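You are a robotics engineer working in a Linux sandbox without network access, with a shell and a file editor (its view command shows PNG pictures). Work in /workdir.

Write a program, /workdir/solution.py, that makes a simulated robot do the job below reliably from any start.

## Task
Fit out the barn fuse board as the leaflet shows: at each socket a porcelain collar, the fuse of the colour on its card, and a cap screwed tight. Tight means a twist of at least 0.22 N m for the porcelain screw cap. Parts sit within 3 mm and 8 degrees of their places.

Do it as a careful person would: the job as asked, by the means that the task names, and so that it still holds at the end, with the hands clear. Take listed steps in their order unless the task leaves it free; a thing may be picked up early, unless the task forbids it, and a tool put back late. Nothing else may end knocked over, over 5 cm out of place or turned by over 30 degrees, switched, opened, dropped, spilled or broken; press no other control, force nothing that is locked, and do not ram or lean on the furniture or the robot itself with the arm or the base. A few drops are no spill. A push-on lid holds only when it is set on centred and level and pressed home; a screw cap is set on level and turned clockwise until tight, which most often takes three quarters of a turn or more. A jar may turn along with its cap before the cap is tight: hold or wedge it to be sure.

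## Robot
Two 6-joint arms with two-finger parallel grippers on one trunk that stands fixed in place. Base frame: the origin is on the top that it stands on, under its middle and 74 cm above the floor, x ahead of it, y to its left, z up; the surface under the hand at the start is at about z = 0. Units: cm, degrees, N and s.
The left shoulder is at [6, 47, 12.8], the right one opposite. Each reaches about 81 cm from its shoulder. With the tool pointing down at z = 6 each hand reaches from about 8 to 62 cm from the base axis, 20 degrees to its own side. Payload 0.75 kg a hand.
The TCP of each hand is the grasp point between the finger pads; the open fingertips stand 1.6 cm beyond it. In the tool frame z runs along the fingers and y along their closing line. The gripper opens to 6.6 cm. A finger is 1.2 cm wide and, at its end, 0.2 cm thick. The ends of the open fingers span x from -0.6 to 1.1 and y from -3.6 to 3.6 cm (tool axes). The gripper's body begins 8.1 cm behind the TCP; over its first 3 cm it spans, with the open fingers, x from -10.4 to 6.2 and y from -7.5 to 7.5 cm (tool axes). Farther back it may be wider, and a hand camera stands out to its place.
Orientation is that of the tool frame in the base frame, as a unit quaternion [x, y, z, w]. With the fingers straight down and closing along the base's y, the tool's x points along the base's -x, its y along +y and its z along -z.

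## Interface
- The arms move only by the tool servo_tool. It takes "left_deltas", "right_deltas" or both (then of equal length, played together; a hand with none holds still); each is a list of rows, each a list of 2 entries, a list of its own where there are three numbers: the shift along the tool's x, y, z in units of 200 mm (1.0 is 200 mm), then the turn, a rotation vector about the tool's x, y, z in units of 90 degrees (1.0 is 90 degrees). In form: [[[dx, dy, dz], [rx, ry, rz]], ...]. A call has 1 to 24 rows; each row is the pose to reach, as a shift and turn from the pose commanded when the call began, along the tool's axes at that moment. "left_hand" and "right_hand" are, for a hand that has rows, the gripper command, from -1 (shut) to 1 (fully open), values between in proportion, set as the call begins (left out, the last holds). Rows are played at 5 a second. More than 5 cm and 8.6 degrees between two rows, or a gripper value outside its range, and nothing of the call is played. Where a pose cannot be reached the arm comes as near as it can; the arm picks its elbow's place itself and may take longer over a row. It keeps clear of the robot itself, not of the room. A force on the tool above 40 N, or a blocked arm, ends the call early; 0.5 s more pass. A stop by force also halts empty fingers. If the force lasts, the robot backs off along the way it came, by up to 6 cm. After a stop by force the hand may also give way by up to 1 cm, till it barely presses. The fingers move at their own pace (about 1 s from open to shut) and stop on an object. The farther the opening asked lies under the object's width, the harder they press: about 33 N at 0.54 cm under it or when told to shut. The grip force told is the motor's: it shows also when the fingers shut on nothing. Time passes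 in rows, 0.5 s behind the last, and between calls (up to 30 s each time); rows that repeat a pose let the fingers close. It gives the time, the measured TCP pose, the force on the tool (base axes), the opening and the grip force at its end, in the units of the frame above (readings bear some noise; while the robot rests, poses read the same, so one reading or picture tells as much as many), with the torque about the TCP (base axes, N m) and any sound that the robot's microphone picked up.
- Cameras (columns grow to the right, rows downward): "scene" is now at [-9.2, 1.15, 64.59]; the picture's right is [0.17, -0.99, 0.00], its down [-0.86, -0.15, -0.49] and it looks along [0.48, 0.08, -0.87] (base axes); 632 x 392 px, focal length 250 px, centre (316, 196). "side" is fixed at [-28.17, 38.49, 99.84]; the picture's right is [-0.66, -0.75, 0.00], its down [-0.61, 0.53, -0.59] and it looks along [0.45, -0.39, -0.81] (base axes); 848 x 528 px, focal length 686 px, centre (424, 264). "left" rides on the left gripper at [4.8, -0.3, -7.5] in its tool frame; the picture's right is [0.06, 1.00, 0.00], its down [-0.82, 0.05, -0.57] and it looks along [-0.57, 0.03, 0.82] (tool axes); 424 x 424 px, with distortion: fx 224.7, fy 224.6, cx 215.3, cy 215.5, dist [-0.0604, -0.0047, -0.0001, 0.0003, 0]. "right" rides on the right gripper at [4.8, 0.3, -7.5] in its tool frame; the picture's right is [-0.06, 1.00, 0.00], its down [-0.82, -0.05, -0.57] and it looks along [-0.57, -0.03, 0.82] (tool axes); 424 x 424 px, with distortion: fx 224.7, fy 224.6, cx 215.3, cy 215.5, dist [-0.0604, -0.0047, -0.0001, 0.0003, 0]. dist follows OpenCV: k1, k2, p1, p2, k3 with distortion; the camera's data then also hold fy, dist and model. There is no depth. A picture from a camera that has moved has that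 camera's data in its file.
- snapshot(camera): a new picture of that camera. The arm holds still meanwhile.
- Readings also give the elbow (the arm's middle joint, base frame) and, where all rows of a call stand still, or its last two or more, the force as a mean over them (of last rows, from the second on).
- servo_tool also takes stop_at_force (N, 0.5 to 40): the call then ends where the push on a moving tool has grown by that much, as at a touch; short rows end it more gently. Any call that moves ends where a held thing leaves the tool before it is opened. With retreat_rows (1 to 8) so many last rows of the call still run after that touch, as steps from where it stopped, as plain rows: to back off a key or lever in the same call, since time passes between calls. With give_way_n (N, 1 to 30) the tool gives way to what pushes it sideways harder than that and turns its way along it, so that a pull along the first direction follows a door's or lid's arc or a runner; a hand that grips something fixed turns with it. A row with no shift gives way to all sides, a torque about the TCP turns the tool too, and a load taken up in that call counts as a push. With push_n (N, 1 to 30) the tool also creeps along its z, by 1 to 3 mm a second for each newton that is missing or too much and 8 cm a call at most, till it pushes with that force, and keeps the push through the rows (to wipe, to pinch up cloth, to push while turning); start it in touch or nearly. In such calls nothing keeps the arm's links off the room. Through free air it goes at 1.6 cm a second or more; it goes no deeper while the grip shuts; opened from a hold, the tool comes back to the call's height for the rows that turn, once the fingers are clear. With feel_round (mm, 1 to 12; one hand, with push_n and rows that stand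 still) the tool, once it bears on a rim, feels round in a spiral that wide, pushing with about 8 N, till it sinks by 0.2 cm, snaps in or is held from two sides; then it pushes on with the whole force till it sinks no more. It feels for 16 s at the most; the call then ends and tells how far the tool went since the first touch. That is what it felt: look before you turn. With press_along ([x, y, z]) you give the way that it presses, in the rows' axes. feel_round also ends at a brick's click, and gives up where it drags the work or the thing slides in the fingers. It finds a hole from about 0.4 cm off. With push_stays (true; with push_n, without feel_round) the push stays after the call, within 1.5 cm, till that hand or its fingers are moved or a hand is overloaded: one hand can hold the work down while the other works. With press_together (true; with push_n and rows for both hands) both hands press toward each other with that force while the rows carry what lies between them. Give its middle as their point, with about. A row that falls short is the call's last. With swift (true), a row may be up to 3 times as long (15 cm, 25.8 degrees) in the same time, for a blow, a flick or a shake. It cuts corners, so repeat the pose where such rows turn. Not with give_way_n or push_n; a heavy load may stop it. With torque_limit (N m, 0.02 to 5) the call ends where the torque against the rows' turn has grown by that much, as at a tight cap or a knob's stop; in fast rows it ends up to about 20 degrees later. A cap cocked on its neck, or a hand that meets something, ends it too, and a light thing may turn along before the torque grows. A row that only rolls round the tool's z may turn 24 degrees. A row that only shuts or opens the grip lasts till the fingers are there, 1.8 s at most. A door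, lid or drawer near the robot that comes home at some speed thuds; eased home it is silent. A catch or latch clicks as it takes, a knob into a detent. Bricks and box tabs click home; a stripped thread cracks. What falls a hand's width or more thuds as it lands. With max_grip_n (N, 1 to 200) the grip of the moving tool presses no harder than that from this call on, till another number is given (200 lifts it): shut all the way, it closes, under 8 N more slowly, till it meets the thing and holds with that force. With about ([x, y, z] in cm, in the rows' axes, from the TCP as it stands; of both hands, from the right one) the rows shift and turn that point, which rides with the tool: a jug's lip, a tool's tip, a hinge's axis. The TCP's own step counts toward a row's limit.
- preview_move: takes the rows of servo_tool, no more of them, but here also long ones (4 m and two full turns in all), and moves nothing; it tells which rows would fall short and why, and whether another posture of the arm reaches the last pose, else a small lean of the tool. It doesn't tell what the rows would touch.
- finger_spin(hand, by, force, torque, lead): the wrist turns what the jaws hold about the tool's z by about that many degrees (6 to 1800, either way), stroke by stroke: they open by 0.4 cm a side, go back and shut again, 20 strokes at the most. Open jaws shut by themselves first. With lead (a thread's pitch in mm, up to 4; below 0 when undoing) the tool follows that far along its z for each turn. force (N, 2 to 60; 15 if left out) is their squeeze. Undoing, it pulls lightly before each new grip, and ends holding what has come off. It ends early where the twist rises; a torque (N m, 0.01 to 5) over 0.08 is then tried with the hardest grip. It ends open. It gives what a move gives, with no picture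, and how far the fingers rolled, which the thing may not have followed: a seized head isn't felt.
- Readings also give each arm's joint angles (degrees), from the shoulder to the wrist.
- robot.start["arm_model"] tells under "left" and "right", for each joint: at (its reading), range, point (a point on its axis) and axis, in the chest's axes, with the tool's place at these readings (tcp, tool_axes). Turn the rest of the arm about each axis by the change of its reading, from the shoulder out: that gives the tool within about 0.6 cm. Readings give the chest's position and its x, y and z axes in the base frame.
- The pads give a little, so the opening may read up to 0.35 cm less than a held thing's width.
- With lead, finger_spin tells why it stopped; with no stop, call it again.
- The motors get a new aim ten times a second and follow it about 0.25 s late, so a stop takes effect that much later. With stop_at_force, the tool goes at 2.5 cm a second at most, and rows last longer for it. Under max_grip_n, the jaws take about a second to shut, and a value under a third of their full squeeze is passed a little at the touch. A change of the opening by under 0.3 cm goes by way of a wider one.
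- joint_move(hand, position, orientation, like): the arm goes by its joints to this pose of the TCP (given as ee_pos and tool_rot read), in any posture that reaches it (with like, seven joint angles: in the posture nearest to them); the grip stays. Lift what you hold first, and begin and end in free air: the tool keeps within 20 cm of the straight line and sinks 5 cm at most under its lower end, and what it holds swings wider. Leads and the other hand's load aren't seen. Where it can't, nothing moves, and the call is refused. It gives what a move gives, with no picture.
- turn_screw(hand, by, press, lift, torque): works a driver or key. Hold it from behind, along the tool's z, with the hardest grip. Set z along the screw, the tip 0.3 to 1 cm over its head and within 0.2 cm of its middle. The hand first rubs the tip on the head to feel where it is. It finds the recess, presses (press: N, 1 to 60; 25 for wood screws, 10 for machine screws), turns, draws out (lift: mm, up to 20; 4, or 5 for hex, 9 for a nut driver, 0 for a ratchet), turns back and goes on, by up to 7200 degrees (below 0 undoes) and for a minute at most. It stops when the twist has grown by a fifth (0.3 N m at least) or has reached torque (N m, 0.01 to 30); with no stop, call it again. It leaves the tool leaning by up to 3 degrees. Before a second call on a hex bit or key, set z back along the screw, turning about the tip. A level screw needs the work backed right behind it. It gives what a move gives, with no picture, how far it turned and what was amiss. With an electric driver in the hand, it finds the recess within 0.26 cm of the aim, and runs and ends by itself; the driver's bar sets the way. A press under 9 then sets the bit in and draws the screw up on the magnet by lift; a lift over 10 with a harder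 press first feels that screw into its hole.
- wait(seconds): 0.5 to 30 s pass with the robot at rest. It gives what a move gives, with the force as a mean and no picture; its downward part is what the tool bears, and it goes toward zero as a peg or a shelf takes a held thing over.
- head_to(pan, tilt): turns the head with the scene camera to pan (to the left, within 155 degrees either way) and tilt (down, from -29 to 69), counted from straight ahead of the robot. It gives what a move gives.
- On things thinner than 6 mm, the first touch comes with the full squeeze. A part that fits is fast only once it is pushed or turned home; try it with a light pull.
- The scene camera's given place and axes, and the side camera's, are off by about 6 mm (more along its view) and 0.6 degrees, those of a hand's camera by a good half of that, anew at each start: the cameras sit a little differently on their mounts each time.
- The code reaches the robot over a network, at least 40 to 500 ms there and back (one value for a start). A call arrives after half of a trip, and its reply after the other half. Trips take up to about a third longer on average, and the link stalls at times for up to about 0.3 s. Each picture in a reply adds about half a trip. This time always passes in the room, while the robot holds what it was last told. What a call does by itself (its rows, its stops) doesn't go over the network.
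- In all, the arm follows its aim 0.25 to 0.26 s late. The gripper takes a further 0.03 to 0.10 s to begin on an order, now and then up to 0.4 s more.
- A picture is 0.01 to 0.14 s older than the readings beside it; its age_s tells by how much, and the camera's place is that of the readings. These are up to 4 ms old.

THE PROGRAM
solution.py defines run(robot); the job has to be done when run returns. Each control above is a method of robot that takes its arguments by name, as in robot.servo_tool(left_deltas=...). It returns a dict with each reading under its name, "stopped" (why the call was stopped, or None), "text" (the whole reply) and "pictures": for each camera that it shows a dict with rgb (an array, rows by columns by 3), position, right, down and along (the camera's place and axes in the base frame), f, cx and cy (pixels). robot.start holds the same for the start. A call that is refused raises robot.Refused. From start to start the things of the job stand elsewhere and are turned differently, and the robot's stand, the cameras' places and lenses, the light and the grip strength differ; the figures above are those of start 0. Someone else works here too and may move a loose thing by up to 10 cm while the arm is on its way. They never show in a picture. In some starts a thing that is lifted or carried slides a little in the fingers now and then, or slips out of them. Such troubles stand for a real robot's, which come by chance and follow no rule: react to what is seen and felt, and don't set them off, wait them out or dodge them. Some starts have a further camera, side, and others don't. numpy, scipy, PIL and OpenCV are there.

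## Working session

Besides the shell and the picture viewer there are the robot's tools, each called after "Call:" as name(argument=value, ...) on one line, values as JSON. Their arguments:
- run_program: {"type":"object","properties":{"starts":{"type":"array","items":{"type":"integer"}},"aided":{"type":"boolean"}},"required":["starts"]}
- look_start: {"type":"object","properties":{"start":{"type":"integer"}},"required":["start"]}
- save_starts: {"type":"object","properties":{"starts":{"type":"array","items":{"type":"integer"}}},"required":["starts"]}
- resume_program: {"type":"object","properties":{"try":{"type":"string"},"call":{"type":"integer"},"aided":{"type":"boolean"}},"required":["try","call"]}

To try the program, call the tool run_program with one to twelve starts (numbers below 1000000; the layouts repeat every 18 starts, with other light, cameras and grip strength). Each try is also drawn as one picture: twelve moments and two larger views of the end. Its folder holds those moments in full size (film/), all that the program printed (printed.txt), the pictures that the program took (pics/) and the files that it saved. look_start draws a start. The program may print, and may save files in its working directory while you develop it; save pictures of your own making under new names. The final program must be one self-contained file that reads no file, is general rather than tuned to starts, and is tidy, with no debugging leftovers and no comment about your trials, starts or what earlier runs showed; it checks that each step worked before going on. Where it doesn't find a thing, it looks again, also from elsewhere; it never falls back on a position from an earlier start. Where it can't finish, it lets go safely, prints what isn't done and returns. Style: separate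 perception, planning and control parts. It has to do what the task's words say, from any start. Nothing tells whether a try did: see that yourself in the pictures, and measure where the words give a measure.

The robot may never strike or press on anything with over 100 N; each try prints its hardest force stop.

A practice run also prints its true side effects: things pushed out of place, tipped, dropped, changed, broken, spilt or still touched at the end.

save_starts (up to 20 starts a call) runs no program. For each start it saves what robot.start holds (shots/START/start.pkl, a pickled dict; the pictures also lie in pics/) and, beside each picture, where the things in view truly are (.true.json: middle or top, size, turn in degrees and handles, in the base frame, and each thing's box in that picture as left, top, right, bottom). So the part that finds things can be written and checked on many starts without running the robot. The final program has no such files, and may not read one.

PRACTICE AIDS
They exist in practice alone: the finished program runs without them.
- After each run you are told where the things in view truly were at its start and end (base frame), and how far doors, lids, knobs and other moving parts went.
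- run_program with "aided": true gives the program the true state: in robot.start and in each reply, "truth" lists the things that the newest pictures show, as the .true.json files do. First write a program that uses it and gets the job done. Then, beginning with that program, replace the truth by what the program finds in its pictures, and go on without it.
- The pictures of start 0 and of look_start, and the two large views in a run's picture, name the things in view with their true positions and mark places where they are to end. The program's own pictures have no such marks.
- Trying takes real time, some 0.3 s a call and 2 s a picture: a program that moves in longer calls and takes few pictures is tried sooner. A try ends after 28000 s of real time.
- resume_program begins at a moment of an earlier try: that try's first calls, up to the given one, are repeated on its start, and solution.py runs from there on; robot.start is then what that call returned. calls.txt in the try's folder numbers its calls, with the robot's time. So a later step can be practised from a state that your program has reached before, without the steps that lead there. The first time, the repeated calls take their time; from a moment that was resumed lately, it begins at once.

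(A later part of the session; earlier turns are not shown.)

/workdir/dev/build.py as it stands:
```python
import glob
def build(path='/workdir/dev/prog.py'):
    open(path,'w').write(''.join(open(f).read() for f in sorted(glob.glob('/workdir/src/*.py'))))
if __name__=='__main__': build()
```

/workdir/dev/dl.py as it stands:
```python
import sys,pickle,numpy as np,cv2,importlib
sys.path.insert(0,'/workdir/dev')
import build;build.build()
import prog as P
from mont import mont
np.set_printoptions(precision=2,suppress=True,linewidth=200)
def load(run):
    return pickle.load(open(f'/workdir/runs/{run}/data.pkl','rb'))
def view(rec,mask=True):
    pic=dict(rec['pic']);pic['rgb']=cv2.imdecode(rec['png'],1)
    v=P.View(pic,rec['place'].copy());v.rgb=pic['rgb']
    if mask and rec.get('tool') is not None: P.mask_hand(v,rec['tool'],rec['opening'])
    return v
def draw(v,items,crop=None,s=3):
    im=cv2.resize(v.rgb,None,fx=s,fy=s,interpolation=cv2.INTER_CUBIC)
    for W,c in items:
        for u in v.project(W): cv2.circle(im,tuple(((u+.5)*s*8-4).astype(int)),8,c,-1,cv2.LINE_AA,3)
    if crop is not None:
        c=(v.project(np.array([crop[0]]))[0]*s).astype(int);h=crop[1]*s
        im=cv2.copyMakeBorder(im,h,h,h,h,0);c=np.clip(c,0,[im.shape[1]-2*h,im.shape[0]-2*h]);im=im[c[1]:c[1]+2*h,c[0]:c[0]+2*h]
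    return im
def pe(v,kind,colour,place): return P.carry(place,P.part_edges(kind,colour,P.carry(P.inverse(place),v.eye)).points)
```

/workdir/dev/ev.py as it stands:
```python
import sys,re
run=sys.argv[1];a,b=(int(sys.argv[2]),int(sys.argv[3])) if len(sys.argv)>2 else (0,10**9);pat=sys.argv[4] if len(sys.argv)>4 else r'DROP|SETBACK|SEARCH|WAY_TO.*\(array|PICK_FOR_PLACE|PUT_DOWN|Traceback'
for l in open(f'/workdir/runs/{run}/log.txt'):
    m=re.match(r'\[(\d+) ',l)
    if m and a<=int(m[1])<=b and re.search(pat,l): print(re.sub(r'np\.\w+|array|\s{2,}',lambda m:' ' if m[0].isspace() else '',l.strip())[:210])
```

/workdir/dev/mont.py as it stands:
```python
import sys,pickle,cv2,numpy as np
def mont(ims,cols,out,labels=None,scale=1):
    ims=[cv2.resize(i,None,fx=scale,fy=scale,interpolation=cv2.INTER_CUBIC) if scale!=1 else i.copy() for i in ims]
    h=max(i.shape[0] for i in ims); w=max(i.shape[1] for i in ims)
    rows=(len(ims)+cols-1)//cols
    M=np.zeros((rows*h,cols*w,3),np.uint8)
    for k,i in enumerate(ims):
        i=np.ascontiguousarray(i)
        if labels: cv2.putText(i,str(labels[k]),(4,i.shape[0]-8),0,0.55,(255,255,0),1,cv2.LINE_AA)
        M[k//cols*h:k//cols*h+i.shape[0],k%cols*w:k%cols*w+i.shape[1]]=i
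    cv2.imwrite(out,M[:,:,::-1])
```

Call:
run_program(starts=[19,21,22,23,24,25,26,27], aided=true)

```text
start 19: the program ran to its end; ended at 2344 s after 976 calls; force stops 0; side effects: none; picture: runs/019_start19/film.png
truly, at the start (base frame, cm): porcelain collar middle [34.8, 22.5, 0.6], turned 89.0 degrees; green fuse cartridge middle [46.2, -17.7, 2.5], turned 149.0 degrees; porcelain collar middle [45.5, 28.0, 0.6], turned 123.0 degrees; blue fuse cartridge middle [14.9, 13.8, 2.5], turned -47.0 degrees; porcelain collar middle [51.2, 9.8, 0.6], turned 145.0 degrees; red fuse cartridge middle [52.8, -7.1, 2.5], turned -143.0 degrees; porcelain collar middle [59.7, 38.1, 0.6], turned 62.0 degrees; yellow fuse cartridge middle [21.4, -4.4, 2.5], turned 124.0 degrees; porcelain screw cap middle [17.3, -17.2, 1.7], turned 44.0 degrees; porcelain screw cap middle [24.0, -23.7, 1.7], turned -45.0 degrees; porcelain screw cap middle [35.7, -24.8, 1.7], turned 26.0 degrees; porcelain screw cap middle [30.7, -39.1, 1.7], turned 23.0 degrees; fuse block middle [26.5, 13.0, 1.1], turned -90.0 degrees; fuse board leaflet middle [68.3, 6.0, 13.3], turned -88.0 degrees
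truly, at the end (base frame, cm): porcelain collar middle [40.0, -3.8, 4.8], turned 80.0 degrees; green fuse cartridge middle [40.0, 11.0, 4.7], turned 118.0 degrees; porcelain collar middle [40.0, 11.0, 4.8], turned 90.0 degrees; blue fuse cartridge middle [40.0, 3.6, 4.7], turned -75.0 degrees; porcelain collar middle [40.0, -11.1, 4.8], turned 140.0 degrees; red fuse cartridge middle [40.0, -3.7, 4.7], turned 179.0 degrees; porcelain collar middle [40.0, 3.6, 4.8], turned 16.0 degrees; yellow fuse cartridge middle [40.0, -11.1, 4.7], turned 71.0 degrees; porcelain screw cap middle [40.0, 11.1, 5.9], turned 91.0 degrees; porcelain screw cap middle [40.0, -3.7, 5.9], turned -4.0 degrees; porcelain screw cap middle [40.0, 3.7, 5.9], turned -5.0 degrees; porcelain screw cap middle [40.0, -11.1, 5.9], turned -59.0 degrees; fuse block middle [26.5, 13.0, 1.1], turned -90.0 degrees
Setback: dropped on purpose.
Setback: dropped on purpose.
Setback: dropped on purpose.
Setback: the green fuse is not where it was.
Setback: the green fuse is not where it was.
Setback: the green fuse has slipped from the fingers.
Setback: dropped on purpose.
Setback: dropped on purpose.
Setback: dropped on purpose.
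Setback: dropped on purpose.
Setback: dropped on purpose.
Setback: dropped on purpose.
All four sockets are fitted out and their caps are tight.

start 21: the program ran to its end; ended at 2014 s after 890 calls; force stops 0; side effects: none; picture: runs/019_start21/film.png
truly, at the start (base frame, cm): porcelain collar middle [31.5, 34.6, 0.6], turned 92.0 degrees; green fuse cartridge middle [23.0, 0.8, 2.5], turned 6.0 degrees; porcelain collar middle [25.5, 49.9, 0.6], turned 102.0 degrees; blue fuse cartridge middle [48.3, 13.4, 2.5], turned -148.0 degrees; porcelain collar middle [48.3, 21.9, 0.6], turned -19.0 degrees; red fuse cartridge middle [10.7, 5.2, 2.5], turned 119.0 degrees; porcelain collar middle [43.8, 31.5, 0.6], turned -35.0 degrees; yellow fuse cartridge middle [20.8, 40.2, 2.5], turned 163.0 degrees; porcelain screw cap middle [15.6, -9.3, 1.7], turned -117.0 degrees; porcelain screw cap middle [33.6, -24.0, 1.7], turned -59.0 degrees; porcelain screw cap middle [47.9, -17.9, 1.7], turned 89.0 degrees; porcelain screw cap middle [28.5, -32.6, 1.7], turned -43.0 degrees; fuse block middle [21.5, 18.0, 1.1], turned -90.0 degrees; fuse board leaflet middle [65.0, 3.2, 13.3], turned -97.0 degrees
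truly, at the end (base frame, cm): porcelain collar middle [35.1, 8.7, 4.8], turned 101.0 degrees; green fuse cartridge middle [35.0, 16.1, 4.7], turned 80.0 degrees; porcelain collar middle [35.0, 16.1, 4.8], turned 83.0 degrees; blue fuse cartridge middle [35.0, 8.8, 4.7], turned -110.0 degrees; porcelain collar middle [35.0, -6.1, 4.8], turned -12.0 degrees; red fuse cartridge middle [35.0, 1.3, 4.7], turned -166.0 degrees; porcelain collar middle [35.0, 1.3, 4.8], turned -50.0 degrees; yellow fuse cartridge middle [35.0, -6.0, 4.7], turned 163.0 degrees; porcelain screw cap middle [35.0, 16.1, 5.9], turned -121.0 degrees; porcelain screw cap middle [35.0, 1.3, 5.9], turned -116.0 degrees; porcelain screw cap middle [35.0, 8.7, 5.9], turned 62.0 degrees; porcelain screw cap middle [35.0, -6.1, 5.9], turned -112.0 degrees; fuse block middle [21.1, 18.1, 1.1], turned -92.0 degrees
Setback: the collar is not where it was.
Setback: dropped on purpose.
Setback: dropped on purpose.
Setback: dropped on purpose.
Setback: the red fuse is not where it was.
Setback: dropped on purpose.
Setback: dropped on purpose.
Setback: dropped on purpose.
Setback: dropped on purpose.
All four sockets are fitted out and their caps are tight.

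start 22: the program ran to its end; ended at 4212 s after 1418 calls; force stops 0; side effects: none; picture: runs/019_start22/film.png
truly, at the start (base frame, cm): porcelain collar middle [18.8, 31.7, 0.6], turned 132.0 degrees; green fuse cartridge middle [2.2, -20.9, 2.5], turned -3.0 degrees; porcelain collar middle [25.4, 43.2, 0.6], turned 129.0 degrees; blue fuse cartridge middle [31.9, -0.4, 2.5], turned -76.0 degrees; porcelain collar middle [30.5, 23.5, 0.6], turned 98.0 degrees; red fuse cartridge middle [-1.7, 19.6, 2.5], turned 136.0 degrees; porcelain collar middle [28.3, 32.7, 0.6], turned -70.0 degrees; yellow fuse cartridge middle [41.0, 30.1, 2.5], turned 119.0 degrees; porcelain screw cap middle [12.4, -13.7, 1.7], turned -115.0 degrees; porcelain screw cap middle [7.7, -27.3, 1.7], turned 3.0 degrees; porcelain screw cap middle [20.1, -19.4, 1.7], turned 68.0 degrees; porcelain screw cap middle [31.0, -27.0, 1.7], turned 15.0 degrees; fuse board leaflet middle [48.4, 1.0, 13.3], turned -97.0 degrees; fuse block middle [11.5, 13.0, 1.1], turned -90.0 degrees
truly, at the end (base frame, cm): porcelain collar middle [25.0, 3.7, 4.8], turned 160.0 degrees; green fuse cartridge middle [5.6, -3.6, 1.1], turned 46.0 degrees; porcelain collar middle [25.0, 11.2, 4.8], turned 101.0 degrees; blue fuse cartridge middle [25.0, 3.8, 4.7], turned -75.0 degrees; porcelain collar middle [25.1, -3.8, 4.8], turned 89.0 degrees; red fuse cartridge middle [25.0, -3.7, 4.7], turned -134.0 degrees; porcelain collar middle [25.0, -11.1, 4.8], turned -77.0 degrees; yellow fuse cartridge middle [25.0, -11.1, 4.7], turned 161.0 degrees; porcelain screw cap middle [12.4, -13.7, 1.7], turned -115.0 degrees; porcelain screw cap middle [25.0, 3.7, 5.9], turned -81.0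 degrees; porcelain screw cap middle [25.0, -11.1, 5.9], turned -64.0 degrees; porcelain screw cap middle [25.0, -3.7, 5.9], turned 20.0 degrees; fuse block middle [11.5, 13.0, 1.1], turned -90.0 degrees
Setback: dropped on purpose.
Setback: dropped on purpose.
Setback: dropped on purpose.
Setback: dropped on purpose.
Setback: the green fuse is not where it was.
Setback: the green fuse is not where it was.
Setback: the green fuse is not where it was.
Setback: no green fuse is in sight.
Setback: the green fuse is not where it was.
Setback: no green fuse is in sight.
Setback: dropped on purpose.
Setback: dropped on purpose.
Setback: dropped on purpose.
Setback: the cap is not where it was.
Setback: dropped on purpose.
Not done: the fuse at the green card; the cap at the green card; tightening at the green card

start 23: the program ran to its end; ended at 4351 s after 1476 calls; force stops 0; side effects: fb fuse0 broken; picture: runs/019_start23/film.png
truly, at the start (base frame, cm): porcelain collar middle [24.9, 22.4, 0.6], turned -173.0 degrees; green fuse cartridge middle [33.8, 18.3, 2.5], turned 60.0 degrees; porcelain collar middle [28.5, 30.2, 0.6], turned 92.0 degrees; blue fuse cartridge middle [29.8, 36.0, 2.5], turned 67.0 degrees; porcelain collar middle [46.6, 25.7, 0.6], turned -153.0 degrees; red fuse cartridge middle [20.0, 30.1, 2.5], turned -161.0 degrees; porcelain collar middle [37.3, 34.3, 0.6], turned 27.0 degrees; yellow fuse cartridge middle [6.5, 5.9, 2.5], turned 31.0 degrees; porcelain screw cap middle [9.4, -17.3, 1.7], turned -46.0 degrees; porcelain screw cap middle [26.9, -32.0, 1.7], turned -169.0 degrees; porcelain screw cap middle [29.6, -25.5, 1.7], turned 93.0 degrees; porcelain screw cap middle [24.8, -41.7, 1.7], turned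 -59.0 degrees; fuse board leaflet middle [51.1, -2.8, 13.3], turned -98.0 degrees; fuse block middle [16.5, 13.0, 1.1], turned -90.0 degrees
truly, at the end (base frame, cm): porcelain collar middle [30.0, -3.7, 4.8], turned 171.0 degrees; green fuse cartridge middle [-1013.9, -54.5, -6076.2], turned -1.0 degrees; porcelain collar middle [30.0, 11.0, 4.8], turned -45.0 degrees; blue fuse cartridge middle [30.0, 3.7, 4.7], turned -169.0 degrees; porcelain collar middle [30.1, 3.7, 4.8], turned -94.0 degrees; red fuse cartridge middle [29.9, -3.7, 4.7], turned 42.0 degrees; porcelain collar middle [30.0, -11.2, 4.8], turned 21.0 degrees; yellow fuse cartridge middle [30.0, -11.1, 4.7], turned -70.0 degrees; porcelain screw cap middle [30.0, -3.7, 5.9], turned -156.0 degrees; porcelain screw cap middle [30.0, 3.7, 5.9], turned 166.0 degrees; porcelain screw cap middle [30.0, -11.1, 5.9], turned 44.0 degrees; porcelain screw cap middle [34.6, -19.4, 1.7], turned -86.0 degrees; fuse block middle [16.5, 13.0, 1.1], turned -90.0 degrees
Setback: dropped on purpose.
Setback: dropped on purpose.
Setback: dropped on purpose.
Setback: dropped on purpose.
Setback: the blue fuse is not where it was.
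Setback: the left arm was stopped: out of reach.
Setback: no green fuse is in sight.
Setback: no green fuse is in sight.
Setback: no green fuse is in sight.
Setback: no green fuse is in sight.
Setback: no green fuse is in sight.
Setback: no green fuse is in sight.
Setback: no green fuse is in sight.
Setback: dropped on purpose.
Setback: the cap is not where it was.
Not done: the fuse at the green card; the cap at the green card; tightening at the green card

start 24: the program ran to its end; ended at 9649 s after 3227 calls; force stops 0; side effects: none; picture: runs/019_start24/film.png
truly, at the start (base frame, cm): porcelain collar middle [39.6, 17.2, 0.6], turned 123.0 degrees; green fuse cartridge middle [54.7, 7.7, 2.5], turned -101.0 degrees; porcelain collar middle [36.4, 24.8, 0.6], turned 84.0 degrees; blue fuse cartridge middle [28.0, 28.0, 2.5], turned 35.0 degrees; porcelain collar middle [52.9, 18.3, 0.6], turned -135.0 degrees; red fuse cartridge middle [24.2, -6.5, 2.5], turned -25.0 degrees; porcelain collar middle [40.4, 32.5, 0.6], turned -155.0 degrees; yellow fuse cartridge middle [50.5, -10.9, 2.5], turned 53.0 degrees; porcelain screw cap middle [21.8, -34.4, 1.7], turned 91.0 degrees; porcelain screw cap middle [37.7, -33.8, 1.7], turned 177.0 degrees; porcelain screw cap middle [29.5, -23.8, 1.7], turned 65.0 degrees; porcelain screw cap middle [28.2, -32.1, 1.7], turned -159.0 degrees; fuse block middle [26.5, 8.0, 1.1], turned -90.0 degrees; fuse board leaflet middle [69.5, -11.8, 13.3], turned -96.0 degrees
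truly, at the end (base frame, cm): porcelain collar middle [40.0, -8.7, 4.8], turned 8.0 degrees; green fuse cartridge middle [54.7, 7.7, 2.5], turned -101.0 degrees; porcelain collar middle [58.7, -5.8, 2.4], turned -39.0 degrees; blue fuse cartridge middle [28.0, 28.0, 2.5], turned 35.0 degrees; porcelain collar middle [40.1, -16.1, 4.8], turned 114.0 degrees; red fuse cartridge middle [24.2, -6.5, 2.5], turned -25.0 degrees; porcelain collar middle [40.1, -1.3, 4.8], turned 179.0 degrees; yellow fuse cartridge middle [50.5, -10.9, 2.5], turned 53.0 degrees; porcelain screw cap middle [21.8, -34.4, 1.7], turned 91.0 degrees; porcelain screw cap middle [37.7, -33.8, 1.7], turned 177.0 degrees; porcelain screw cap middle [29.5, -23.8, 1.7], turned 65.0 degrees; porcelain screw cap middle [28.2, -32.1, 1.7], turned -159.0 degrees; fuse block middle [26.5, 8.0, 1.1], turned -90.0 degrees
the measured one.
Setback: the right arm was stopped: stopped in row 15 (right hand): the arm was blocked (hand on something outside); the commanded pose is now the measured one.
Setback: the right arm was stopped: stopped in row 17 (right hand): the arm was blocked (hand on something outside); the commanded pose is now the measured one.
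Setback: the right arm was stopped: stopped in row 18 (right hand): the arm was blocked; the commanded pose is now the measured one.
Setback: the right arm was stopped: stopped in row 15 (right hand): the arm was blocked; the commanded pose is now the measured one.
Setback: the right arm was stopped: stopped in row 17 (right hand): the arm was blocked (hand on something outside); the commanded pose is now the measured one.
Setback: the right arm was stopped: stopped in row 18 (right hand): the arm was blocked; the commanded pose is now the measured one.
Setback: the right arm was stopped: stopped in row 15 (right hand): the arm was blocked (hand on something outside); the commanded pose is now the measured one.
Setback: the right arm was stopped: stopped in row 17 (right hand): the arm was blocked (hand on something outside); the commanded pose is now the measured one.
Setback: the right arm was stopped: stopped in row 18 (right hand): the arm was blocked (hand on something outside); the commanded pose is now the measured one.
Setback: the right arm was stopped: stopped in row 15 (right hand): the arm was blocked (hand on something outside); the commanded pose is now the measured one.
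Setback: the right arm was stopped: stopped in row 17 (right hand): the arm was blocked (hand on something outside); the commanded pose is now the measured one.
Setback: the right arm was stopped: stopped in row 18 (right hand): the arm was blocked; the commanded pose is now the measured one.
Setback: the right arm was stopped: stopped in row 15 (right hand): the arm was blocked (hand on something outside); the commanded pose is now the measured one.
                           ~~^^^^^^^^^^^^
  File "/workdir/dev/prog.py", line 1409, in follow
    raise Setback(f"the {self.side} arm was stopped: {self.reply['stopped'] or 'out of reach'}")
          ~~~~~~~^^^^^^^^^^^^^^^^^^^^^^^^^^^^^^^^^^^^^^^^^^^^^^^^^^^^^^^^^^^^^^^^^^^^^^^^^^^^^^^
  File "/workdir/dev/harness.py", line 56, in sinit
    if CUR['sb']>MAXSB: raise RuntimeError('too many setbacks')
                        ^^^^^^^^^^^^^^^^^^^^^^^^^^^^^^^^^^^^^^^
RuntimeError: too many setbacks

start 25: the program ran to its end; ended at 2034 s after 910 calls; force stops 0; side effects: none; picture: runs/019_start25/film.png
truly, at the start (base frame, cm): porcelain collar middle [30.8, 34.1, 0.6], turned -50.0 degrees; green fuse cartridge middle [43.4, -13.6, 2.5], turned 37.0 degrees; porcelain collar middle [39.1, 38.1, 0.6], turned -57.0 degrees; blue fuse cartridge middle [14.9, 18.2, 2.5], turned -48.0 degrees; porcelain collar middle [39.6, 28.5, 0.6], turned 124.0 degrees; red fuse cartridge middle [27.5, -22.5, 2.5], turned 101.0 degrees; porcelain collar middle [56.1, 37.4, 0.6], turned -109.0 degrees; yellow fuse cartridge middle [20.0, 11.8, 2.5], turned -114.0 degrees; porcelain screw cap middle [17.7, -6.4, 1.7], turned 172.0 degrees; porcelain screw cap middle [17.4, -17.5, 1.7], turned 116.0 degrees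; porcelain screw cap middle [46.3, -19.8, 1.7], turned 128.0 degrees; porcelain screw cap middle [24.2, -34.3, 1.7], turned 105.0 degrees; fuse block middle [26.5, 18.0, 1.1], turned -90.0 degrees
truly, at the end (base frame, cm): porcelain collar middle [39.9, 8.7, 4.8], turned -97.0 degrees; green fuse cartridge middle [40.0, 16.0, 4.7], turned -124.0 degrees; porcelain collar middle [40.1, 1.3, 4.8], turned -58.0 degrees; blue fuse cartridge middle [40.0, 8.7, 4.7], turned 173.0 degrees; porcelain collar middle [40.0, -6.0, 4.8], turned 103.0 degrees; red fuse cartridge middle [40.0, 1.3, 4.7], turned 69.0 degrees; porcelain collar middle [40.0, 16.0, 4.8], turned -125.0 degrees; yellow fuse cartridge middle [40.0, -6.1, 4.7], turned -87.0 degrees; porcelain screw cap middle [40.0, 16.1, 5.9], turned -88.0 degrees; porcelain screw cap middle [40.0, 8.7, 5.9], turned 169.0 degrees; porcelain screw cap middle [40.0, 1.3, 5.9], turned 74.0 degrees; porcelain screw cap middle [40.0, -6.1, 5.9], turned 37.0 degrees; fuse block middle [26.5, 18.0, 1.1], turned -90.0 degrees
Setback: the collar is not where it was.
Setback: dropped on purpose.
Setback: dropped on purpose.
Setback: dropped on purpose.
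Setback: dropped on purpose.
Setback: the blue fuse is not where it was.
Setback: dropped on purpose.
Setback: dropped on purpose.
Setback: dropped on purpose.
Setback: dropped on purpose.
All four sockets are fitted out and their caps are tight.

start 26: the program ran to its end; ended at 2206 s after 981 calls; force stops 0; side effects: none; picture: runs/019_start26/film.png
truly, at the start (base frame, cm): porcelain collar middle [27.7, 26.7, 0.6], turned -108.0 degrees; green fuse cartridge middle [13.0, 28.5, 2.5], turned 12.0 degrees; porcelain collar middle [35.1, 38.7, 0.6], turned -94.0 degrees; blue fuse cartridge middle [21.3, 11.4, 2.5], turned 21.0 degrees; porcelain collar middle [43.3, 22.5, 0.6], turned -9.0 degrees; red fuse cartridge middle [1.2, 17.3, 2.5], turned 33.0 degrees; porcelain collar middle [45.5, 32.1, 0.6], turned 156.0 degrees; yellow fuse cartridge middle [17.0, -11.5, 2.5], turned -59.0 degrees; porcelain screw cap middle [3.6, -9.7, 1.7], turned 119.0 degrees; porcelain screw cap middle [11.3, -27.1, 1.7], turned -135.0 degrees; porcelain screw cap middle [38.6, -22.6, 1.7], turned -137.0 degrees; porcelain screw cap middle [21.3, -24.7, 1.7], turned 97.0 degrees; fuse block middle [16.5, 13.0, 1.1], turned -90.0 degrees; fuse board leaflet middle [58.4, -12.4, 13.3], turned -101.0 degrees
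truly, at the end (base frame, cm): porcelain collar middle [30.0, -3.7, 4.8], turned -108.0 degrees; green fuse cartridge middle [30.0, 11.1, 4.7], turned 159.0 degrees; porcelain collar middle [30.1, 3.7, 4.8], turned -126.0 degrees; blue fuse cartridge middle [30.0, 3.7, 4.7], turned 10.0 degrees; porcelain collar middle [30.0, 11.1, 4.8], turned -21.0 degrees; red fuse cartridge middle [29.9, -3.7, 4.7], turned 8.0 degrees; porcelain collar middle [30.0, -11.1, 4.8], turned 133.0 degrees; yellow fuse cartridge middle [30.0, -11.0, 4.7], turned -98.0 degrees; porcelain screw cap middle [30.0, 11.1, 5.9], turned 103.0 degrees; porcelain screw cap middle [30.0, -3.7, 5.9], turned 142.0 degrees; porcelain screw cap middle [30.0, -11.1, 5.9], turned 153.0 degrees; porcelain screw cap middle [30.0, 3.7, 5.9], turned 44.0 degrees; fuse block middle [16.2, 13.0, 1.1], turned -91.0 degrees
Setback: dropped on purpose.
Setback: dropped on purpose.
Setback: dropped on purpose.
Setback: dropped on purpose.
Setback: dropped on purpose.
Setback: dropped on purpose.
Setback: the green fuse is not where it was.
Setback: dropped on purpose.
Setback: dropped on purpose.
Setback: dropped on purpose.
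Setback: dropped on purpose.
Setback: the cap is not where it was.
All four sockets are fitted out and their caps are tight.

start 27: the program ran to its end; ended at 5352 s after 2070 calls; force stops 0; side effects: none; picture: runs/019_start27/film.png
truly, at the start (base frame, cm): porcelain collar middle [19.4, 31.6, 0.6], turned 33.0 degrees; green fuse cartridge middle [4.4, 19.5, 2.5], turned -104.0 degrees; porcelain collar middle [21.5, 41.0, 0.6], turned -46.0 degrees; blue fuse cartridge middle [22.3, 21.2, 2.5], turned -106.0 degrees; porcelain collar middle [39.2, 24.5, 0.6], turned -27.0 degrees; red fuse cartridge middle [10.9, -8.6, 2.5], turned 59.0 degrees; porcelain collar middle [30.8, 31.1, 0.6], turned -104.0 degrees; yellow fuse cartridge middle [13.9, -14.7, 2.5], turned 105.0 degrees; porcelain screw cap middle [16.1, -20.0, 1.7], turned 2.0 degrees; porcelain screw cap middle [8.2, -31.6, 1.7], turned 131.0 degrees; porcelain screw cap middle [24.4, -23.7, 1.7], turned 91.0 degrees; porcelain screw cap middle [26.2, -35.3, 1.7], turned -98.0 degrees; fuse board leaflet middle [48.8, -10.4, 13.3], turned -74.0 degrees; fuse block middle [11.5, 13.0, 1.1], turned -90.0 degrees
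truly, at the end (base frame, cm): porcelain collar middle [25.0, -3.8, 4.8], turned 29.0 degrees; green fuse cartridge middle [4.4, 19.5, 2.5], turned -104.0 degrees; porcelain collar middle [25.0, 3.6, 4.8], turned -84.0 degrees; blue fuse cartridge middle [25.0, 3.8, 4.7], turned -1.0 degrees; porcelain collar middle [25.0, -11.2, 4.8], turned -55.0 degrees; red fuse cartridge middle [25.0, -3.6, 4.7], turned 2.0 degrees; porcelain collar middle [35.1, 3.7, 2.3], turned -69.0 degrees; yellow fuse cartridge middle [25.0, -11.0, 4.7], turned 44.0 degrees; porcelain screw cap middle [25.0, -3.7, 5.9], turned -162.0 degrees; porcelain screw cap middle [8.2, -31.6, 1.7], turned 131.0 degrees; porcelain screw cap middle [25.0, -11.1, 5.9], turned 35.0 degrees; porcelain screw cap middle [25.0, 3.7, 5.9], turned -146.0 degrees; fuse block middle [11.5, 13.0, 1.1], turned -90.0 degrees; fuse board leaflet middle [48.8, -10.4, 13.3], turned -74.0 degrees
Setback: dropped on purpose.
Setback: the collar is not where it was.
Setback: the collar is not where it was.
Setback: no clear way for the arm.
Setback: the collar is not where it was.
Setback: the right arm was stopped: stopped in row 11 (right hand): the arm was blocked; the commanded pose is now the measured one.
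Setback: the right arm was stopped: stopped in row 14 (right hand): the arm was blocked (hand on something outside); the commanded pose is now the measured one.
Setback: the collar is not where it was.
Setback: no collar is in sight.
Setback: the collar is not where it was.
Setback: the collar is not where it was.
Setback: no collar is in sight.
Setback: no hand can take the collar where it is.
Setback: no hand can take the collar where it is.
Setback: no collar is in sight.
Setback: dropped on purpose.
Setback: the right arm was stopped: stopped in row 8 (right hand): the held thing left the tool; the commanded pose is now the measured one.
Setback: dropped on purpose.
Setback: the blue fuse is not where it was.
Setback: the blue fuse is not where it was.
Setback: dropped on purpose.
Setback: the cap is not where it was.
Setback: the cap is not where it was.
Setback: dropped on purpose.
Not done: the collar at the green card; the fuse at the green card; the cap at the green card; tightening at the green card
```

```bash
cd /workdir/dev; python ev.py 019_start24 0 420 | cut -c1-170 | head -20; echo; grep -n -B3 "REPLY servo_tool stopped" ../runs/019_start24/log.txt | grep -v "fit fallen" | cut -c1-330 | head -20; echo; python ev.py 019_start23 200 700 | cut -c1-170 | head -30
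```

```text
[41 115s] WAY_TO_SOCKET collar [36.1 25. 0.5] 3.8 (([18., 0., 0.]), ([0., 0., 1.]))
[41 115s] WAY_TO_SOCKET collar [40.2 32.8 0.5] 3.8 (([18., 0., 0.]), ([0., 0., 1.]))
[41 115s] WAY_TO_SOCKET collar [39.3 17.4 0.6] 3.7 (([18., 0., 0.]), ([0., 0., 1.]))
[41 115s] WAY_TO_SOCKET collar [52.8 18.5 0.5] 3.8 (([18., 0., 0.]), ([0., 0., 1.]))
[41 115s] PICK_FOR_PLACE collar left 0.4 6.6 (0, 'pitch', 0, 'ends', )
[53 149s] DROP collar 9 19 [36.7 13.6 10.5]
[53 149s] SETBACK ('dropped on purpose',) ['g', 'put_down', 'travel_to', 'trav']
[66 178s] SEARCH collar [30.26 7.02 10.67] -> (([36.88, 12.82, 1.37]), ([0.01, 0.48, 0.88]), ([37.0, 12.9, 1.7], 29))
[70 187s] WAY_TO_SOCKET collar [36.9 12.8 1.4] 7.7 (([18., 0., 0.]), ([0., 0., 1.]))
[70 187s] WAY_TO_SOCKET collar [40.2 33. 0.5] 3.8 (([18., 0., 0.]), ([0., 0., 1.]))
[70 187s] WAY_TO_SOCKET collar [36.1 25.2 0.5] 3.8 (([18., 0., 0.]), ([0., 0., 1.]))
[70 187s] WAY_TO_SOCKET collar [52.8 18.7 0.5] 3.8 (([18., 0., 0.]), ([0., 0., 1.]))
[70 187s] PICK_FOR_PLACE collar left 4.4 6.6 (29, 'pitch', 0, 'ends', )
[73 209s] SETBACK ('the collar is not where it was',) ['g', 'pick', 'g', 'see_loose']
[77 218s] SEARCH collar [36.88 12.82 1.37] -> (([36.72, 12.84, 0.96]), ([-0., 0., 1.]), ([37.0, 12.9, 1.7], 29))
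[80 226s] WAY_TO_SOCKET collar [36.7 12.8 1. ] 7.4 (([18., 0., 0.]), ([0., 0., 1.]))
[80 226s] WAY_TO_SOCKET collar [40.2 32.7 0.5] 3.8 (([18., 0., 0.]), ([0., 0., 1.]))
[80 226s] WAY_TO_SOCKET collar [52.8 18.5 0.5] 3.8 (([18., 0., 0.]), ([0., 0., 1.]))
[80 226s] WAY_TO_SOCKET collar [36.1 25. 0.5] 3.8 (([18., 0., 0.]), ([0., 0., 1.]))
[80 226s] PICK_FOR_PLACE collar left 0.4 6.6 (0, 'pitch', 0, 'ends', )

2307-[697 1936s] fit likely_parts sup 0.08 n 6 [-0.05 -0.12 -0.  ] [-0. -0. -0.]
2308-[699 1945s]   move l 33.48 to [26.8 47.1 21.9] err [-0.06 -0.1  -0.05] dq [-163.48   11.59  -21.46   -0.07    3.02   -2.72] eq [-0.19 -0.05  0.13 -0.1   0.01 -0.09]
2309-[700 1950s]   move r 33.84 to [ 59.  -53.1  14.7] err [ 0.07  0.08 -0.02] dq [ -5.54  79.07 -93.78  -1.86  21.09  -3.32] eq [ 0.08  0.32 -0.59  0.04  0.22  0.04]
2310:[702 1954s] REPLY servo_tool stopped in row 17 (right hand): the arm was blocked; the commanded pose is now the measured one ["right joints allow a turn about the tool's z of: [180.0, -160.0]", 'stops so far: 1', 'stopped in row 17 (right hand): the arm was blocked; the commanded pose is now the measured one']
--
2686-[815 2298s] fit likely_parts sup 0.15 n 9 [ 0.06 -0.06 -0.  ] [-0. -0. -0.]
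2687-[815 2298s] fit likely_parts sup 0.24 n 22 [ 0.3  -0.24  0.04] [-0.  0.  0.]
2688-[818 2313s]   move r 65.75 to [ 59.1 -53.   14.7] err [ 0.15 -0.24  0.04] dq [-154.67   85.67 -108.96   -0.67   23.14   -5.41] eq [-0.21  1.39 -2.71 -0.16  1.43 -0.47]
2689:[820 2318s] REPLY servo_tool stopped in row 18 (right hand): the arm was blocked (hand on something outside); the commanded pose is now the measured one ["right joints allow a turn about the tool's z of: [210.0, -130.0]", 'stops so far: 2', 'stopped in row 18 (right hand): the arm was blocked (hand on something outside); th
--
3062-[938 2685s]   move l 33.78 to [26.8 47.1 21.9] err [ 0.1  -0.12  0.1 ] dq [-155.78   11.98  -21.55   -3.96    4.01  -30.17] eq [-0.15  0.22 -0.35 -0.19  0.16 -0.39]
3063-[939 2690s]   move r 34.39 to [ 59.8 -53.2  14.7] err [ 0.02  0.04 -0.02] dq [  -6.96   82.29 -100.33    2.9    23.28   32.11] eq [ 0.14 -0.24  0.49 -0.28 -0.33 -0.07]
3064-[940 2690s] fit likely_parts sup 0.07 n 7 [0.22 0.03 0.  ] [ 0. -0.  0.]
3065:[941 2695s] REPLY servo_tool stopped in row 15 (right hand): the arm was blocked; the commanded pose is now the measured one ["right joints allow a turn about the tool's z of: [150.0, -190.0]", 'stops so far: 3', 'stopped in row 15 (right hand): the arm was blocked; the commanded pose is now the measured one']
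--
3447-[1059 3044s] fit likely_parts sup 0.38 n 8 [-0.14  0.38 -0.  ] [0. 0. 0.]
3448-[1061 3054s]   move l 33.62 to [26.8 47.1 21.9] err [ 0.04  0.07 -0.04] dq [-163.13   11.58  -21.54   -0.35    3.51   -2.39] eq [ 0.52  0.33 -0.15 -0.34  0.19  0.24]
3449-[1062 3058s]   move r 33.62 to [ 59.  -53.1  14.7] err [0.01 0.06 0.05] dq [ -5.36  78.76 -93.13  -2.07  21.08  -2.6 ] eq [ 0.02  0.15 -0.38  0.12  0.23 -0.24]
3450:[1064 3063s] REPLY servo_tool stopped in row 17 (right hand): the arm was blocked; the commanded pose is now the measured one ["right joints allow a turn about the tool's z of: [180.0, -160.0]", 'stops so far: 4', 'stopped in row 17 (right hand): the arm was blocked; the commanded pose is now the measured one']
--

[246 544s] DROP yellow fuse 11 18 [15.4 2.6 11.3]
[246 544s] SETBACK ('dropped on purpose',) ['g', 'insert', 'travel_to', 'trav']
[268 620s] SEARCH yellow fuse [22.93 -2.55 11.45] -> (([15.54, 2.46, 4.27]), ([ 0., -0., 1.]), ([15.2, 2.4, 4.7], 0))
[327 770s] DROP red fuse 11 22 [26.1 20.7 13.1]
[327 770s] SETBACK ('dropped on purpose',) ['g', 'insert', 'travel_to', 'trav']
[332 777s] SEARCH red fuse [29.01 12.82 14.11] -> (([22.91, 18.55, 1.14]), ([-0.82, -0.57, -0. ]), ([22.8, 18.5, 1.1], 90))
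[358 865s] WAY_TO_SOCKET red fuse [22.9 18.6 1.1] 47.1 (([33.7, 26. , 1.1]), ([0.92, 0.38, 0. ]))
[358 865s] PICK_FOR_PLACE red fuse left 31.5 2.9000000000000004 (15, 'pitch', 90, 'ends', )
[377 926s] PUT_DOWN [33.67 26.08 1.28]
[378 926s] WAY_TO_SOCKET red fuse [36. 27.4 1.1] 12.6 (([12., -6., 0.]), ([0., 0., 1.]))
[378 926s] PICK_FOR_PLACE red fuse left 9.6 4.300000000000001 (38, 'pitch', 52, 'ends', )
[398 980s] PUT_DOWN [11.95 -5.91 0.08]
[425 1035s] SETBACK ('the blue fuse is not where it was',) ['g', 'pick', 'g', 'see_loose']
[429 1042s] SEARCH blue fuse [25.55 38.5 2.5 ] -> (([27.6 , 39.04, 0.99]), ([-0.6, 0.8, 0. ]), ([27.4, 38.8, 1.1], 90))
[455 1125s] WAY_TO_SOCKET blue fuse [27.6 39. 1. ] 14.5 (([12., -6., 0.]), ([0., 0., 1.]))
[455 1125s] PICK_FOR_PLACE blue fuse left 11.5 4.300000000000001 (30, 'pitch', 60, 'ends', )
[460 1156s] SETBACK ('the left arm was stopped: out of reach',) ['settle', 'glide', 'follow', 'follow']
[466 1169s] SEARCH blue fuse [27.83 39.1 1.16] -> (([27.66, 38.95, 0.99]), ([-0.6, 0.8, 0. ]), ([27.4, 38.8, 1.1], 90))
[492 1250s] WAY_TO_SOCKET blue fuse [27.7 38.9 1. ] 15.6 (([38.2, 36.5, 1.1]), ([0.92, 0.38, 0. ]))
[492 1250s] PICK_FOR_PLACE blue fuse left 0.1 6.6 (0, 'pitch', 90, 'ends', )
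[509 1300s] PUT_DOWN [37.99 36.63 1.16]
[510 1300s] WAY_TO_SOCKET blue fuse [40.3 37.6 1. ] 12.6 (([12., -6., 0.]), ([0., 0., 1.]))
[510 1300s] PICK_FOR_PLACE blue fuse left 9.6 4.300000000000001 (38, 'pitch', 52, 'ends', )
[530 1354s] PUT_DOWN [11.95 -6. 0.07]
[559 1399s] SETBACK ('no green fuse is in sight',) ['comp', 'complete', 'g', 'fit']
[615 1613s] SEARCH green fuse [30.13 0.13 2.5 ] -> None
[641 1698s] SETBACK ('no green fuse is in sight',) ['comp', 'complete', 'g', 'fit']
```

View /workdir/runs/019_start24/film.png

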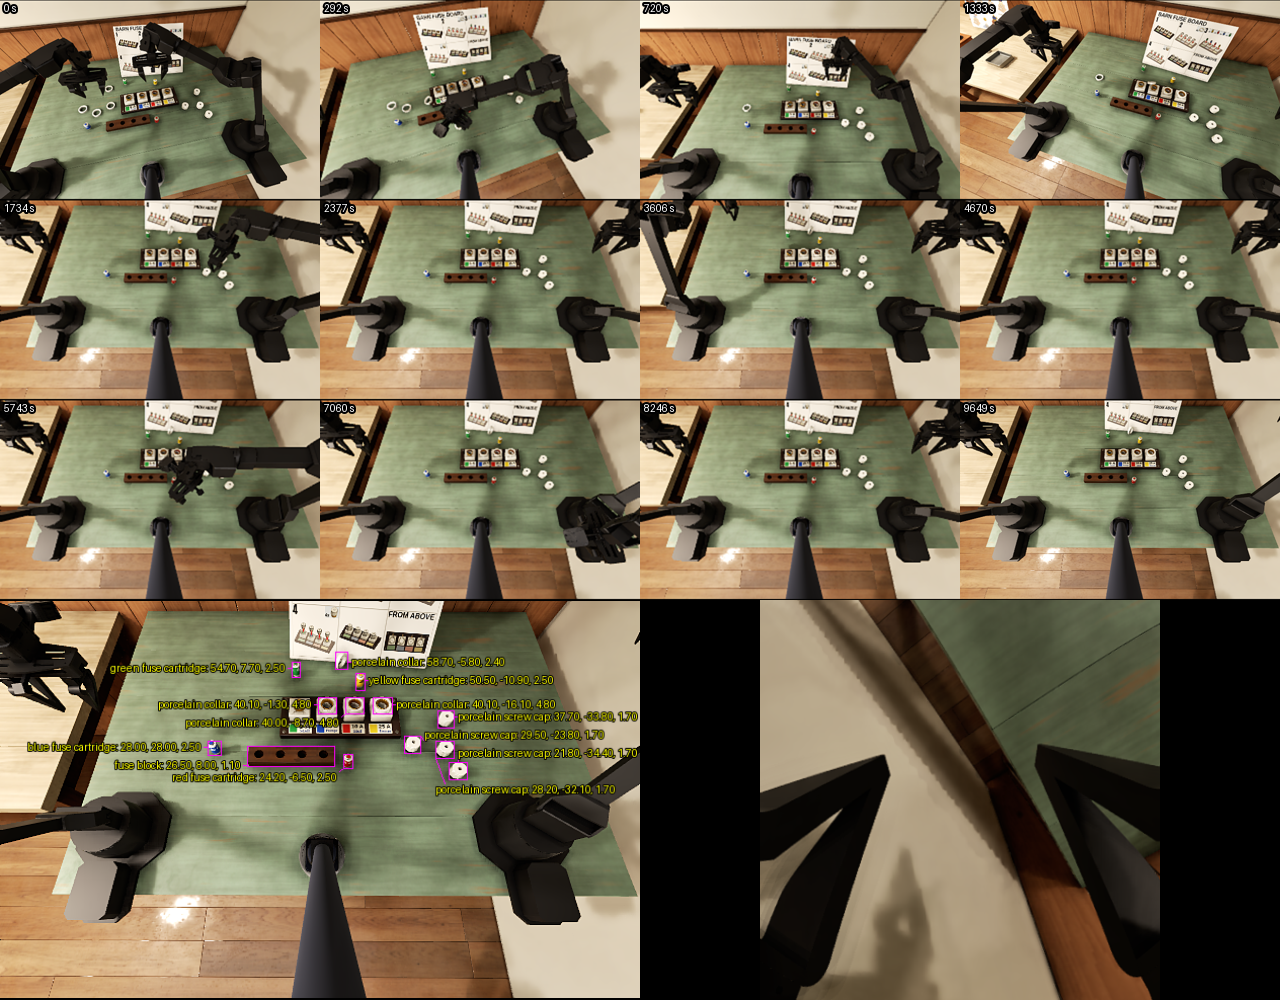

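```bash
cd /workdir/dev; cat > t_track.py <<'E'
from dl import *
run,name=sys.argv[1:3];D=load(run);last=None;ln=0
for r in D['data']:
    for t in r['truth'] or []:
        if name in t['name']:
            if last is None or np.linalg.norm(np.subtract(t['centre'],last))>.5: print(f'last seen {ln}; at',r['n'],r['caller'],t['centre'],t['tilt'])
            last=t['centre'];ln=r['n']
print('last',ln)
E
python t_track.py 019_start23 green; python t_track.py 019_start23 blue; python ev.py 019_start23 327 425 'move|SURVEY|STEP|grip|SEE_LOOSE' | cut -c1-100 | awk 'NR<=70'
```

```text
last seen 0; at 7 scene [33.8, 18.3, 2.5] 0
last seen 143; at 150 close_views [-1013.9, -54.5, -6076.2] 150
last 1474
last seen 0; at 7 scene [29.8, 36.0, 2.5] 0
last seen 143; at 150 close_views [27.4, 38.8, 1.1] 90
last seen 495; at 501 pick [27.4, 39.0, 5.6] 90
last seen 501; at 504 put_down [39.9, 37.4, 5.6] 90
last seen 504; at 510 fit [39.8, 37.4, 1.1] 90
last seen 512; at 518 pick [39.7, 37.4, 5.6] 90
last seen 518; at 522 put_down [12.1, -6.0, 6.0] 1
last seen 522; at 531 fit [12.0, -6.1, 2.5] 0
last seen 537; at 544 pick [11.9, -6.0, 5.7] 1
last seen 544; at 546 aim [30.0, 3.7, 9.1] 0
last seen 546; at 550 aim [30.0, 3.7, 8.5] 1
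last seen 550; at 559 views_of [30.0, 3.7, 4.7] 0
last 1474
[327 770s] STEP recover
[328 772s] grip 0 -> 0.0 16.5
[329 774s] move l 1.00 to [29.1 12.7 17.6] err [ 0.24 -0.36 0.66] dq [ 0. -0.26 -1.56 -0.02 1.83 0.0
[329 774s] STEP search ('red fuse', ([29. , 12.8, 14.1]))
[331 777s] move l 3.62 to [29.2 12.9 14.7] err [ 0.07 -0.04 0.19] dq [ 2.91 5.13 -0.1 -5.13 2.62 -27
[332 777s] STEP survey ('red fuse', ([22.9, 18.6, 1.1]))
[333 787s] move l 35.26 to [27.5 47.4 22. ] err [ 0.05 0.03 -0.05] dq [ 52.7 -43.83 33.93 6.32 2.63 
[344 826s] move l 19.85 to [45. 38. 21.] err [-0.12 0.02 0.07] dq [-12.36 25.89 -21.18 -2.02 -18.82 
[346 831s] move l 24.08 to [46. 14. 21.] err [-0. 0.02 -0.16] dq [-26.61 24.14 -32.82 0.09 8.74 0.26
[348 836s] move l 21.56 to [26. 6. 21.] err [-0.02 0. 0.16] dq [-24.5 -12.76 18.21 -0.12 -5.22 0.14]
[350 842s] move l 19.88 to [14. 22. 21.] err [ 0.06 0.09 -0.04] dq [ -8.32 -36.49 37.7 0.13 -1.03 0.
[352 850s] move l 28.60 to [27.5 47.4 22. ] err [ 0.08 -0.04 -0.06] dq [71.05 0.79 -3.79 2.3 17.32 0
[353 853s] move r 19.57 to [ 45. -38. 21.] err [-0.06 -0.11 -0.06] dq [ 12.12 25.36 -20.43 1.9 -19.2
[355 859s] move r 37.26 to [26. -6. 21.] err [-0.06 -0.07 0.12] dq [ 51.04 10.63 -13.5 0.11 2.68 -0.
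[357 865s] move r 19.99 to [ 14. -22. 21.] err [ 0.01 -0.03 0.03] dq [ 8.26 -36.94 38.17 -0.11 -1.35
[358 865s] SURVEY [('red', 25, 20), ('cap', 27, -32), ('cap', 25, -41), ('cap', 29, -25), ('cap', 10
[358 865s] STEP fit fuse 2
[358 865s] STEP pick ('red fuse', ([22.9, 18.6, 1.1]))
[359 888s] move r 28.88 to [ 27.6 -47.4 22. ] err [ 0.1 -0.09 -0.24] dq [-71.73 0.57 -3.62 -1.59 17.
[361 896s] move l 33.04 to [22.4 18.5 6.7] err [-0.09 -0.15 0.04] dq [-59.81 22.03 12.44 -0.02 -49.0
[362 896s] SEE_LOOSE red fuse [23.05 18.84 1.13] [-0.81 -0.58 -0. ] ([22.8, 18.5, 1.1], 90)
[363 899s] move l 1.31 to [22.6 18.8 5.5] err [-0.03 -0.03 -0.04] dq [ 0.15 1.52 1.27 0.78 -2.57 -1.
[364 901s] grip 2.9000000000000004 -> 2.88 0.1
[365 903s] move l 3.01 to [22.6 18.8 2.4] err [-0.02 0.09 0.03] dq [-0.02 4.34 2.33 0.67 -6.6 -0.96]
[366 904s] move l 0.35 to [22.6 18.8 2.1] err [ 0.05 0.03 -0. ] dq [-0.1 0.79 -0.2 0.23 -0.26 -0.15]
[367 906s] grip 0 -> 2.09 20.9
[368 909s] move l 4.60 to [22.7 18.8 6.7] err [ 0.03 -0.08 -0.02] dq [ 0. -6.49 -3.66 -0.89 10.13 1.
[371 918s] move l 15.73 to [36.2 27.1 6.6] err [ 0.03 -0.02 -0.14] dq [ 25.83 13.1 -17.82 -0.63 18.1
[373 921s] move l 3.88 to [36.2 27.1 2.6] err [ 0.01 0. -0.03] dq [-0.05 4.09 3.03 0.19 -7.01 -0.09]
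[374 922s] move l 0.45 to [36.2 27.1 2.2] err [-0.02 0.03 0.07] dq [-0.03 0.51 0.32 0.05 -0.86 0.06]
[375 923s] move l 0.03 to [36.2 27.1 2.3] err [ 0. 0. -0.04] dq [ 0. -0.04 -0.02 -0.01 0.06 0. ] eq 
[376 925s] grip 3.4000000000000004 -> 3.36 0.1
[377 926s] move l 3.80 to [36.1 27.2 6. ] err [ 0.07 -0.02 0.06] dq [ 0. -4.2 -2.75 -0.22 6.95 0.35]
[378 926s] SEE_LOOSE red fuse [35.96 27.44 1.09] [ 0.92 0.38 -0. ] ([35.5, 27.3, 1.1], 90)
[378 926s] STEP pick ('red fuse', ([36. , 27.4, 1.1]))
[379 945s] move l 2.45 to [38.3 28.4 6.3] err [-0.03 0.05 -0.03] dq [ 16.79 20.22 -22.96 -25.66 34.3
[380 945s] SEE_LOOSE red fuse [36.04 27.41 1.08] [ 0.93 0.38 -0. ] ([35.5, 27.3, 1.1], 90)
[381 948s] move l 1.28 to [38.4 28.4 5.1] err [-0.02 0.03 0.02] dq [-0.07 1.14 0.75 -0.13 -1.98 0.9 
[382 950s] move l 3.12 to [38.4 28.4 2. ] err [0.03 0.01 0.13] dq [-0.03 3.24 1.19 -0.07 -4.06 1.74]
[383 951s] move l 0.43 to [38.4 28.4 1.7] err [0.01 0.02 0.11] dq [-0.02 0.43 0.19 -0.01 -0.57 0.13]
[384 953s] grip 0 -> 2.04 20.6
[385 956s] move l 4.60 to [38.3 28.3 6.4] err [-0.01 -0. -0.06] dq [ 0. -4.61 -2.02 0.02 6.09 -2.66]
[389 969s] move l 42.68 to [13.1 -6. 8.5] err [ 0.05 0.1 -0.28] dq [-48.58 27.61 -47.33 -26.28 11.32
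[391 971s] move l 2.54 to [13. -6. 5.7] err [ 0.04 0.1 -0.32] dq [-0.41 1.24 1.97 0.99 -3.21 3.17] e
[392 972s] move l 0.34 to [13. -6. 5.7] err [ 0.03 -0.07 0.27] dq [-0.03 -0.09 -0.37 -0.26 0.2 0.05]
[393 974s] move l 0.28 to [13. -6. 5.7] err [ 0.03 -0.06 0.26] dq [-0.02 -0.05 0.57 0.17 -0.36 0.16]
[394 975s] move l 0.27 to [13. -6. 5.7] err [-0.15 0.28 -0.39] dq [-0.01 0.27 0.04 0.03 0.05 -0.04] 
[395 976s] move l 0.33 to [13. -6. 5.2] err [-0.04 0.07 -0.03] dq [ 0.02 0.63 -1.2 0.02 -0. -0.1 ] e
[396 977s] move l 0.03 to [12.9 -5.9 5.2] err [ 0. -0. -0.05] dq [ 0. -0.02 -0.01 -0.01 0.02 -0.03] 
[397 978s] grip 3.4000000000000004 -> 3.45 0.1
[398 980s] move l 2.60 to [13. -5.9 7.7] err [ 0. -0.06 0.1 ] dq [ 0. -1.78 -1.58 -0.51 2.22 -2.58] 
[399 980s] SEE_LOOSE red fuse [11.97 -5.75 2.46] [-0. -0. 1.] ([11.9, -6.1, 2.5], 0)
[399 980s] STEP pick ('red fuse', ([12. , -5.7, 2.5]))
[401 990s] move l 56.89 to [27.5 47.4 22. ] err [ 0.09 -0.1 0.17] dq [ 65.4 -82.99 73. 50.73 -13.08 
[403 997s] move r 46.74 to [12. -5.5 8.4] err [-0.19 -0.06 0.03] dq [ 81.19 43.37 -21.65 1.93 -21.71
[404 997s] SEE_LOOSE red fuse [12.04 -5.86 2.51] [ 0. -0. 1.] ([11.9, -6.1, 2.5], 0)
[405 999s] move r 1.20 to [12. -5.7 7.2] err [-0.04 0.07 0.21] dq [-0.41 0.53 1.61 0.08 -2.37 -0.24]
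[406 1001s] move r 2.11 to [12. -5.7 5.3] err [0.06 0.04 0.06] dq [-0.11 1.69 1.88 0.11 -3.47 -0.07]
[407 1001s] SEE_LOOSE red fuse [12.06 -5.88 2.5 ] [ 0. -0. 1.] ([11.9, -6.1, 2.5], 0)
[408 1002s] move r 0.38 to [12.1 -5.7 5. ] err [ 0.03 -0.03 0. ] dq [-0.05 -0.01 0.76 0.2 -0.84 -0.2
[409 1004s] grip 0 -> 2.04 20.9
[410 1006s] move r 3.40 to [12.1 -5.7 8.4] err [-0.04 0.07 -0.14] dq [ 0. -2.76 -2.95 -0. 5.7 0.04] 
[411 1006s] STEP insert right 2
[412 1012s] move r 18.76 to [30.4 -3.5 11.6] err [0.04 0.01 0.14] dq [-20.7 13.81 -28.78 -0.62 15.31
[414 1014s] move r 0.99 to [30.4 -3.6 10.7] err [ 0.05 -0.02 -0.17] dq [ 0.08 0.2 1.58 -0.07 -1.74 -
[416 1016s] move r 1.09 to [30.3 -3.6 9.5] err [0.02 0.05 0.06] dq [-0.01 0.4 1.44 0.17 -1.87 -0.03]
[417 1020s] move r 2.89 to [30.3 -3.6 6.6] err [-0.02 -0.02 0.43] dq [-0.02 1.35 3.36 0.02 -4.74 0.0
[418 1021s] move r 0.03 to [30.3 -3.6 7.1] err [ 0. -0. -0.02] dq [ 0. -0.02 -0.03 0.02 0.05 0. ] eq
[419 1023s] grip 3.4000000000000004 -> 3.41 0.2
[420 1024s] move r 2.60 to [30.2 -3.7 9.4] err [-0.06 0.03 0.19] dq [ 0. -1.34 -2.83 0.01 4.17 0.01]
```

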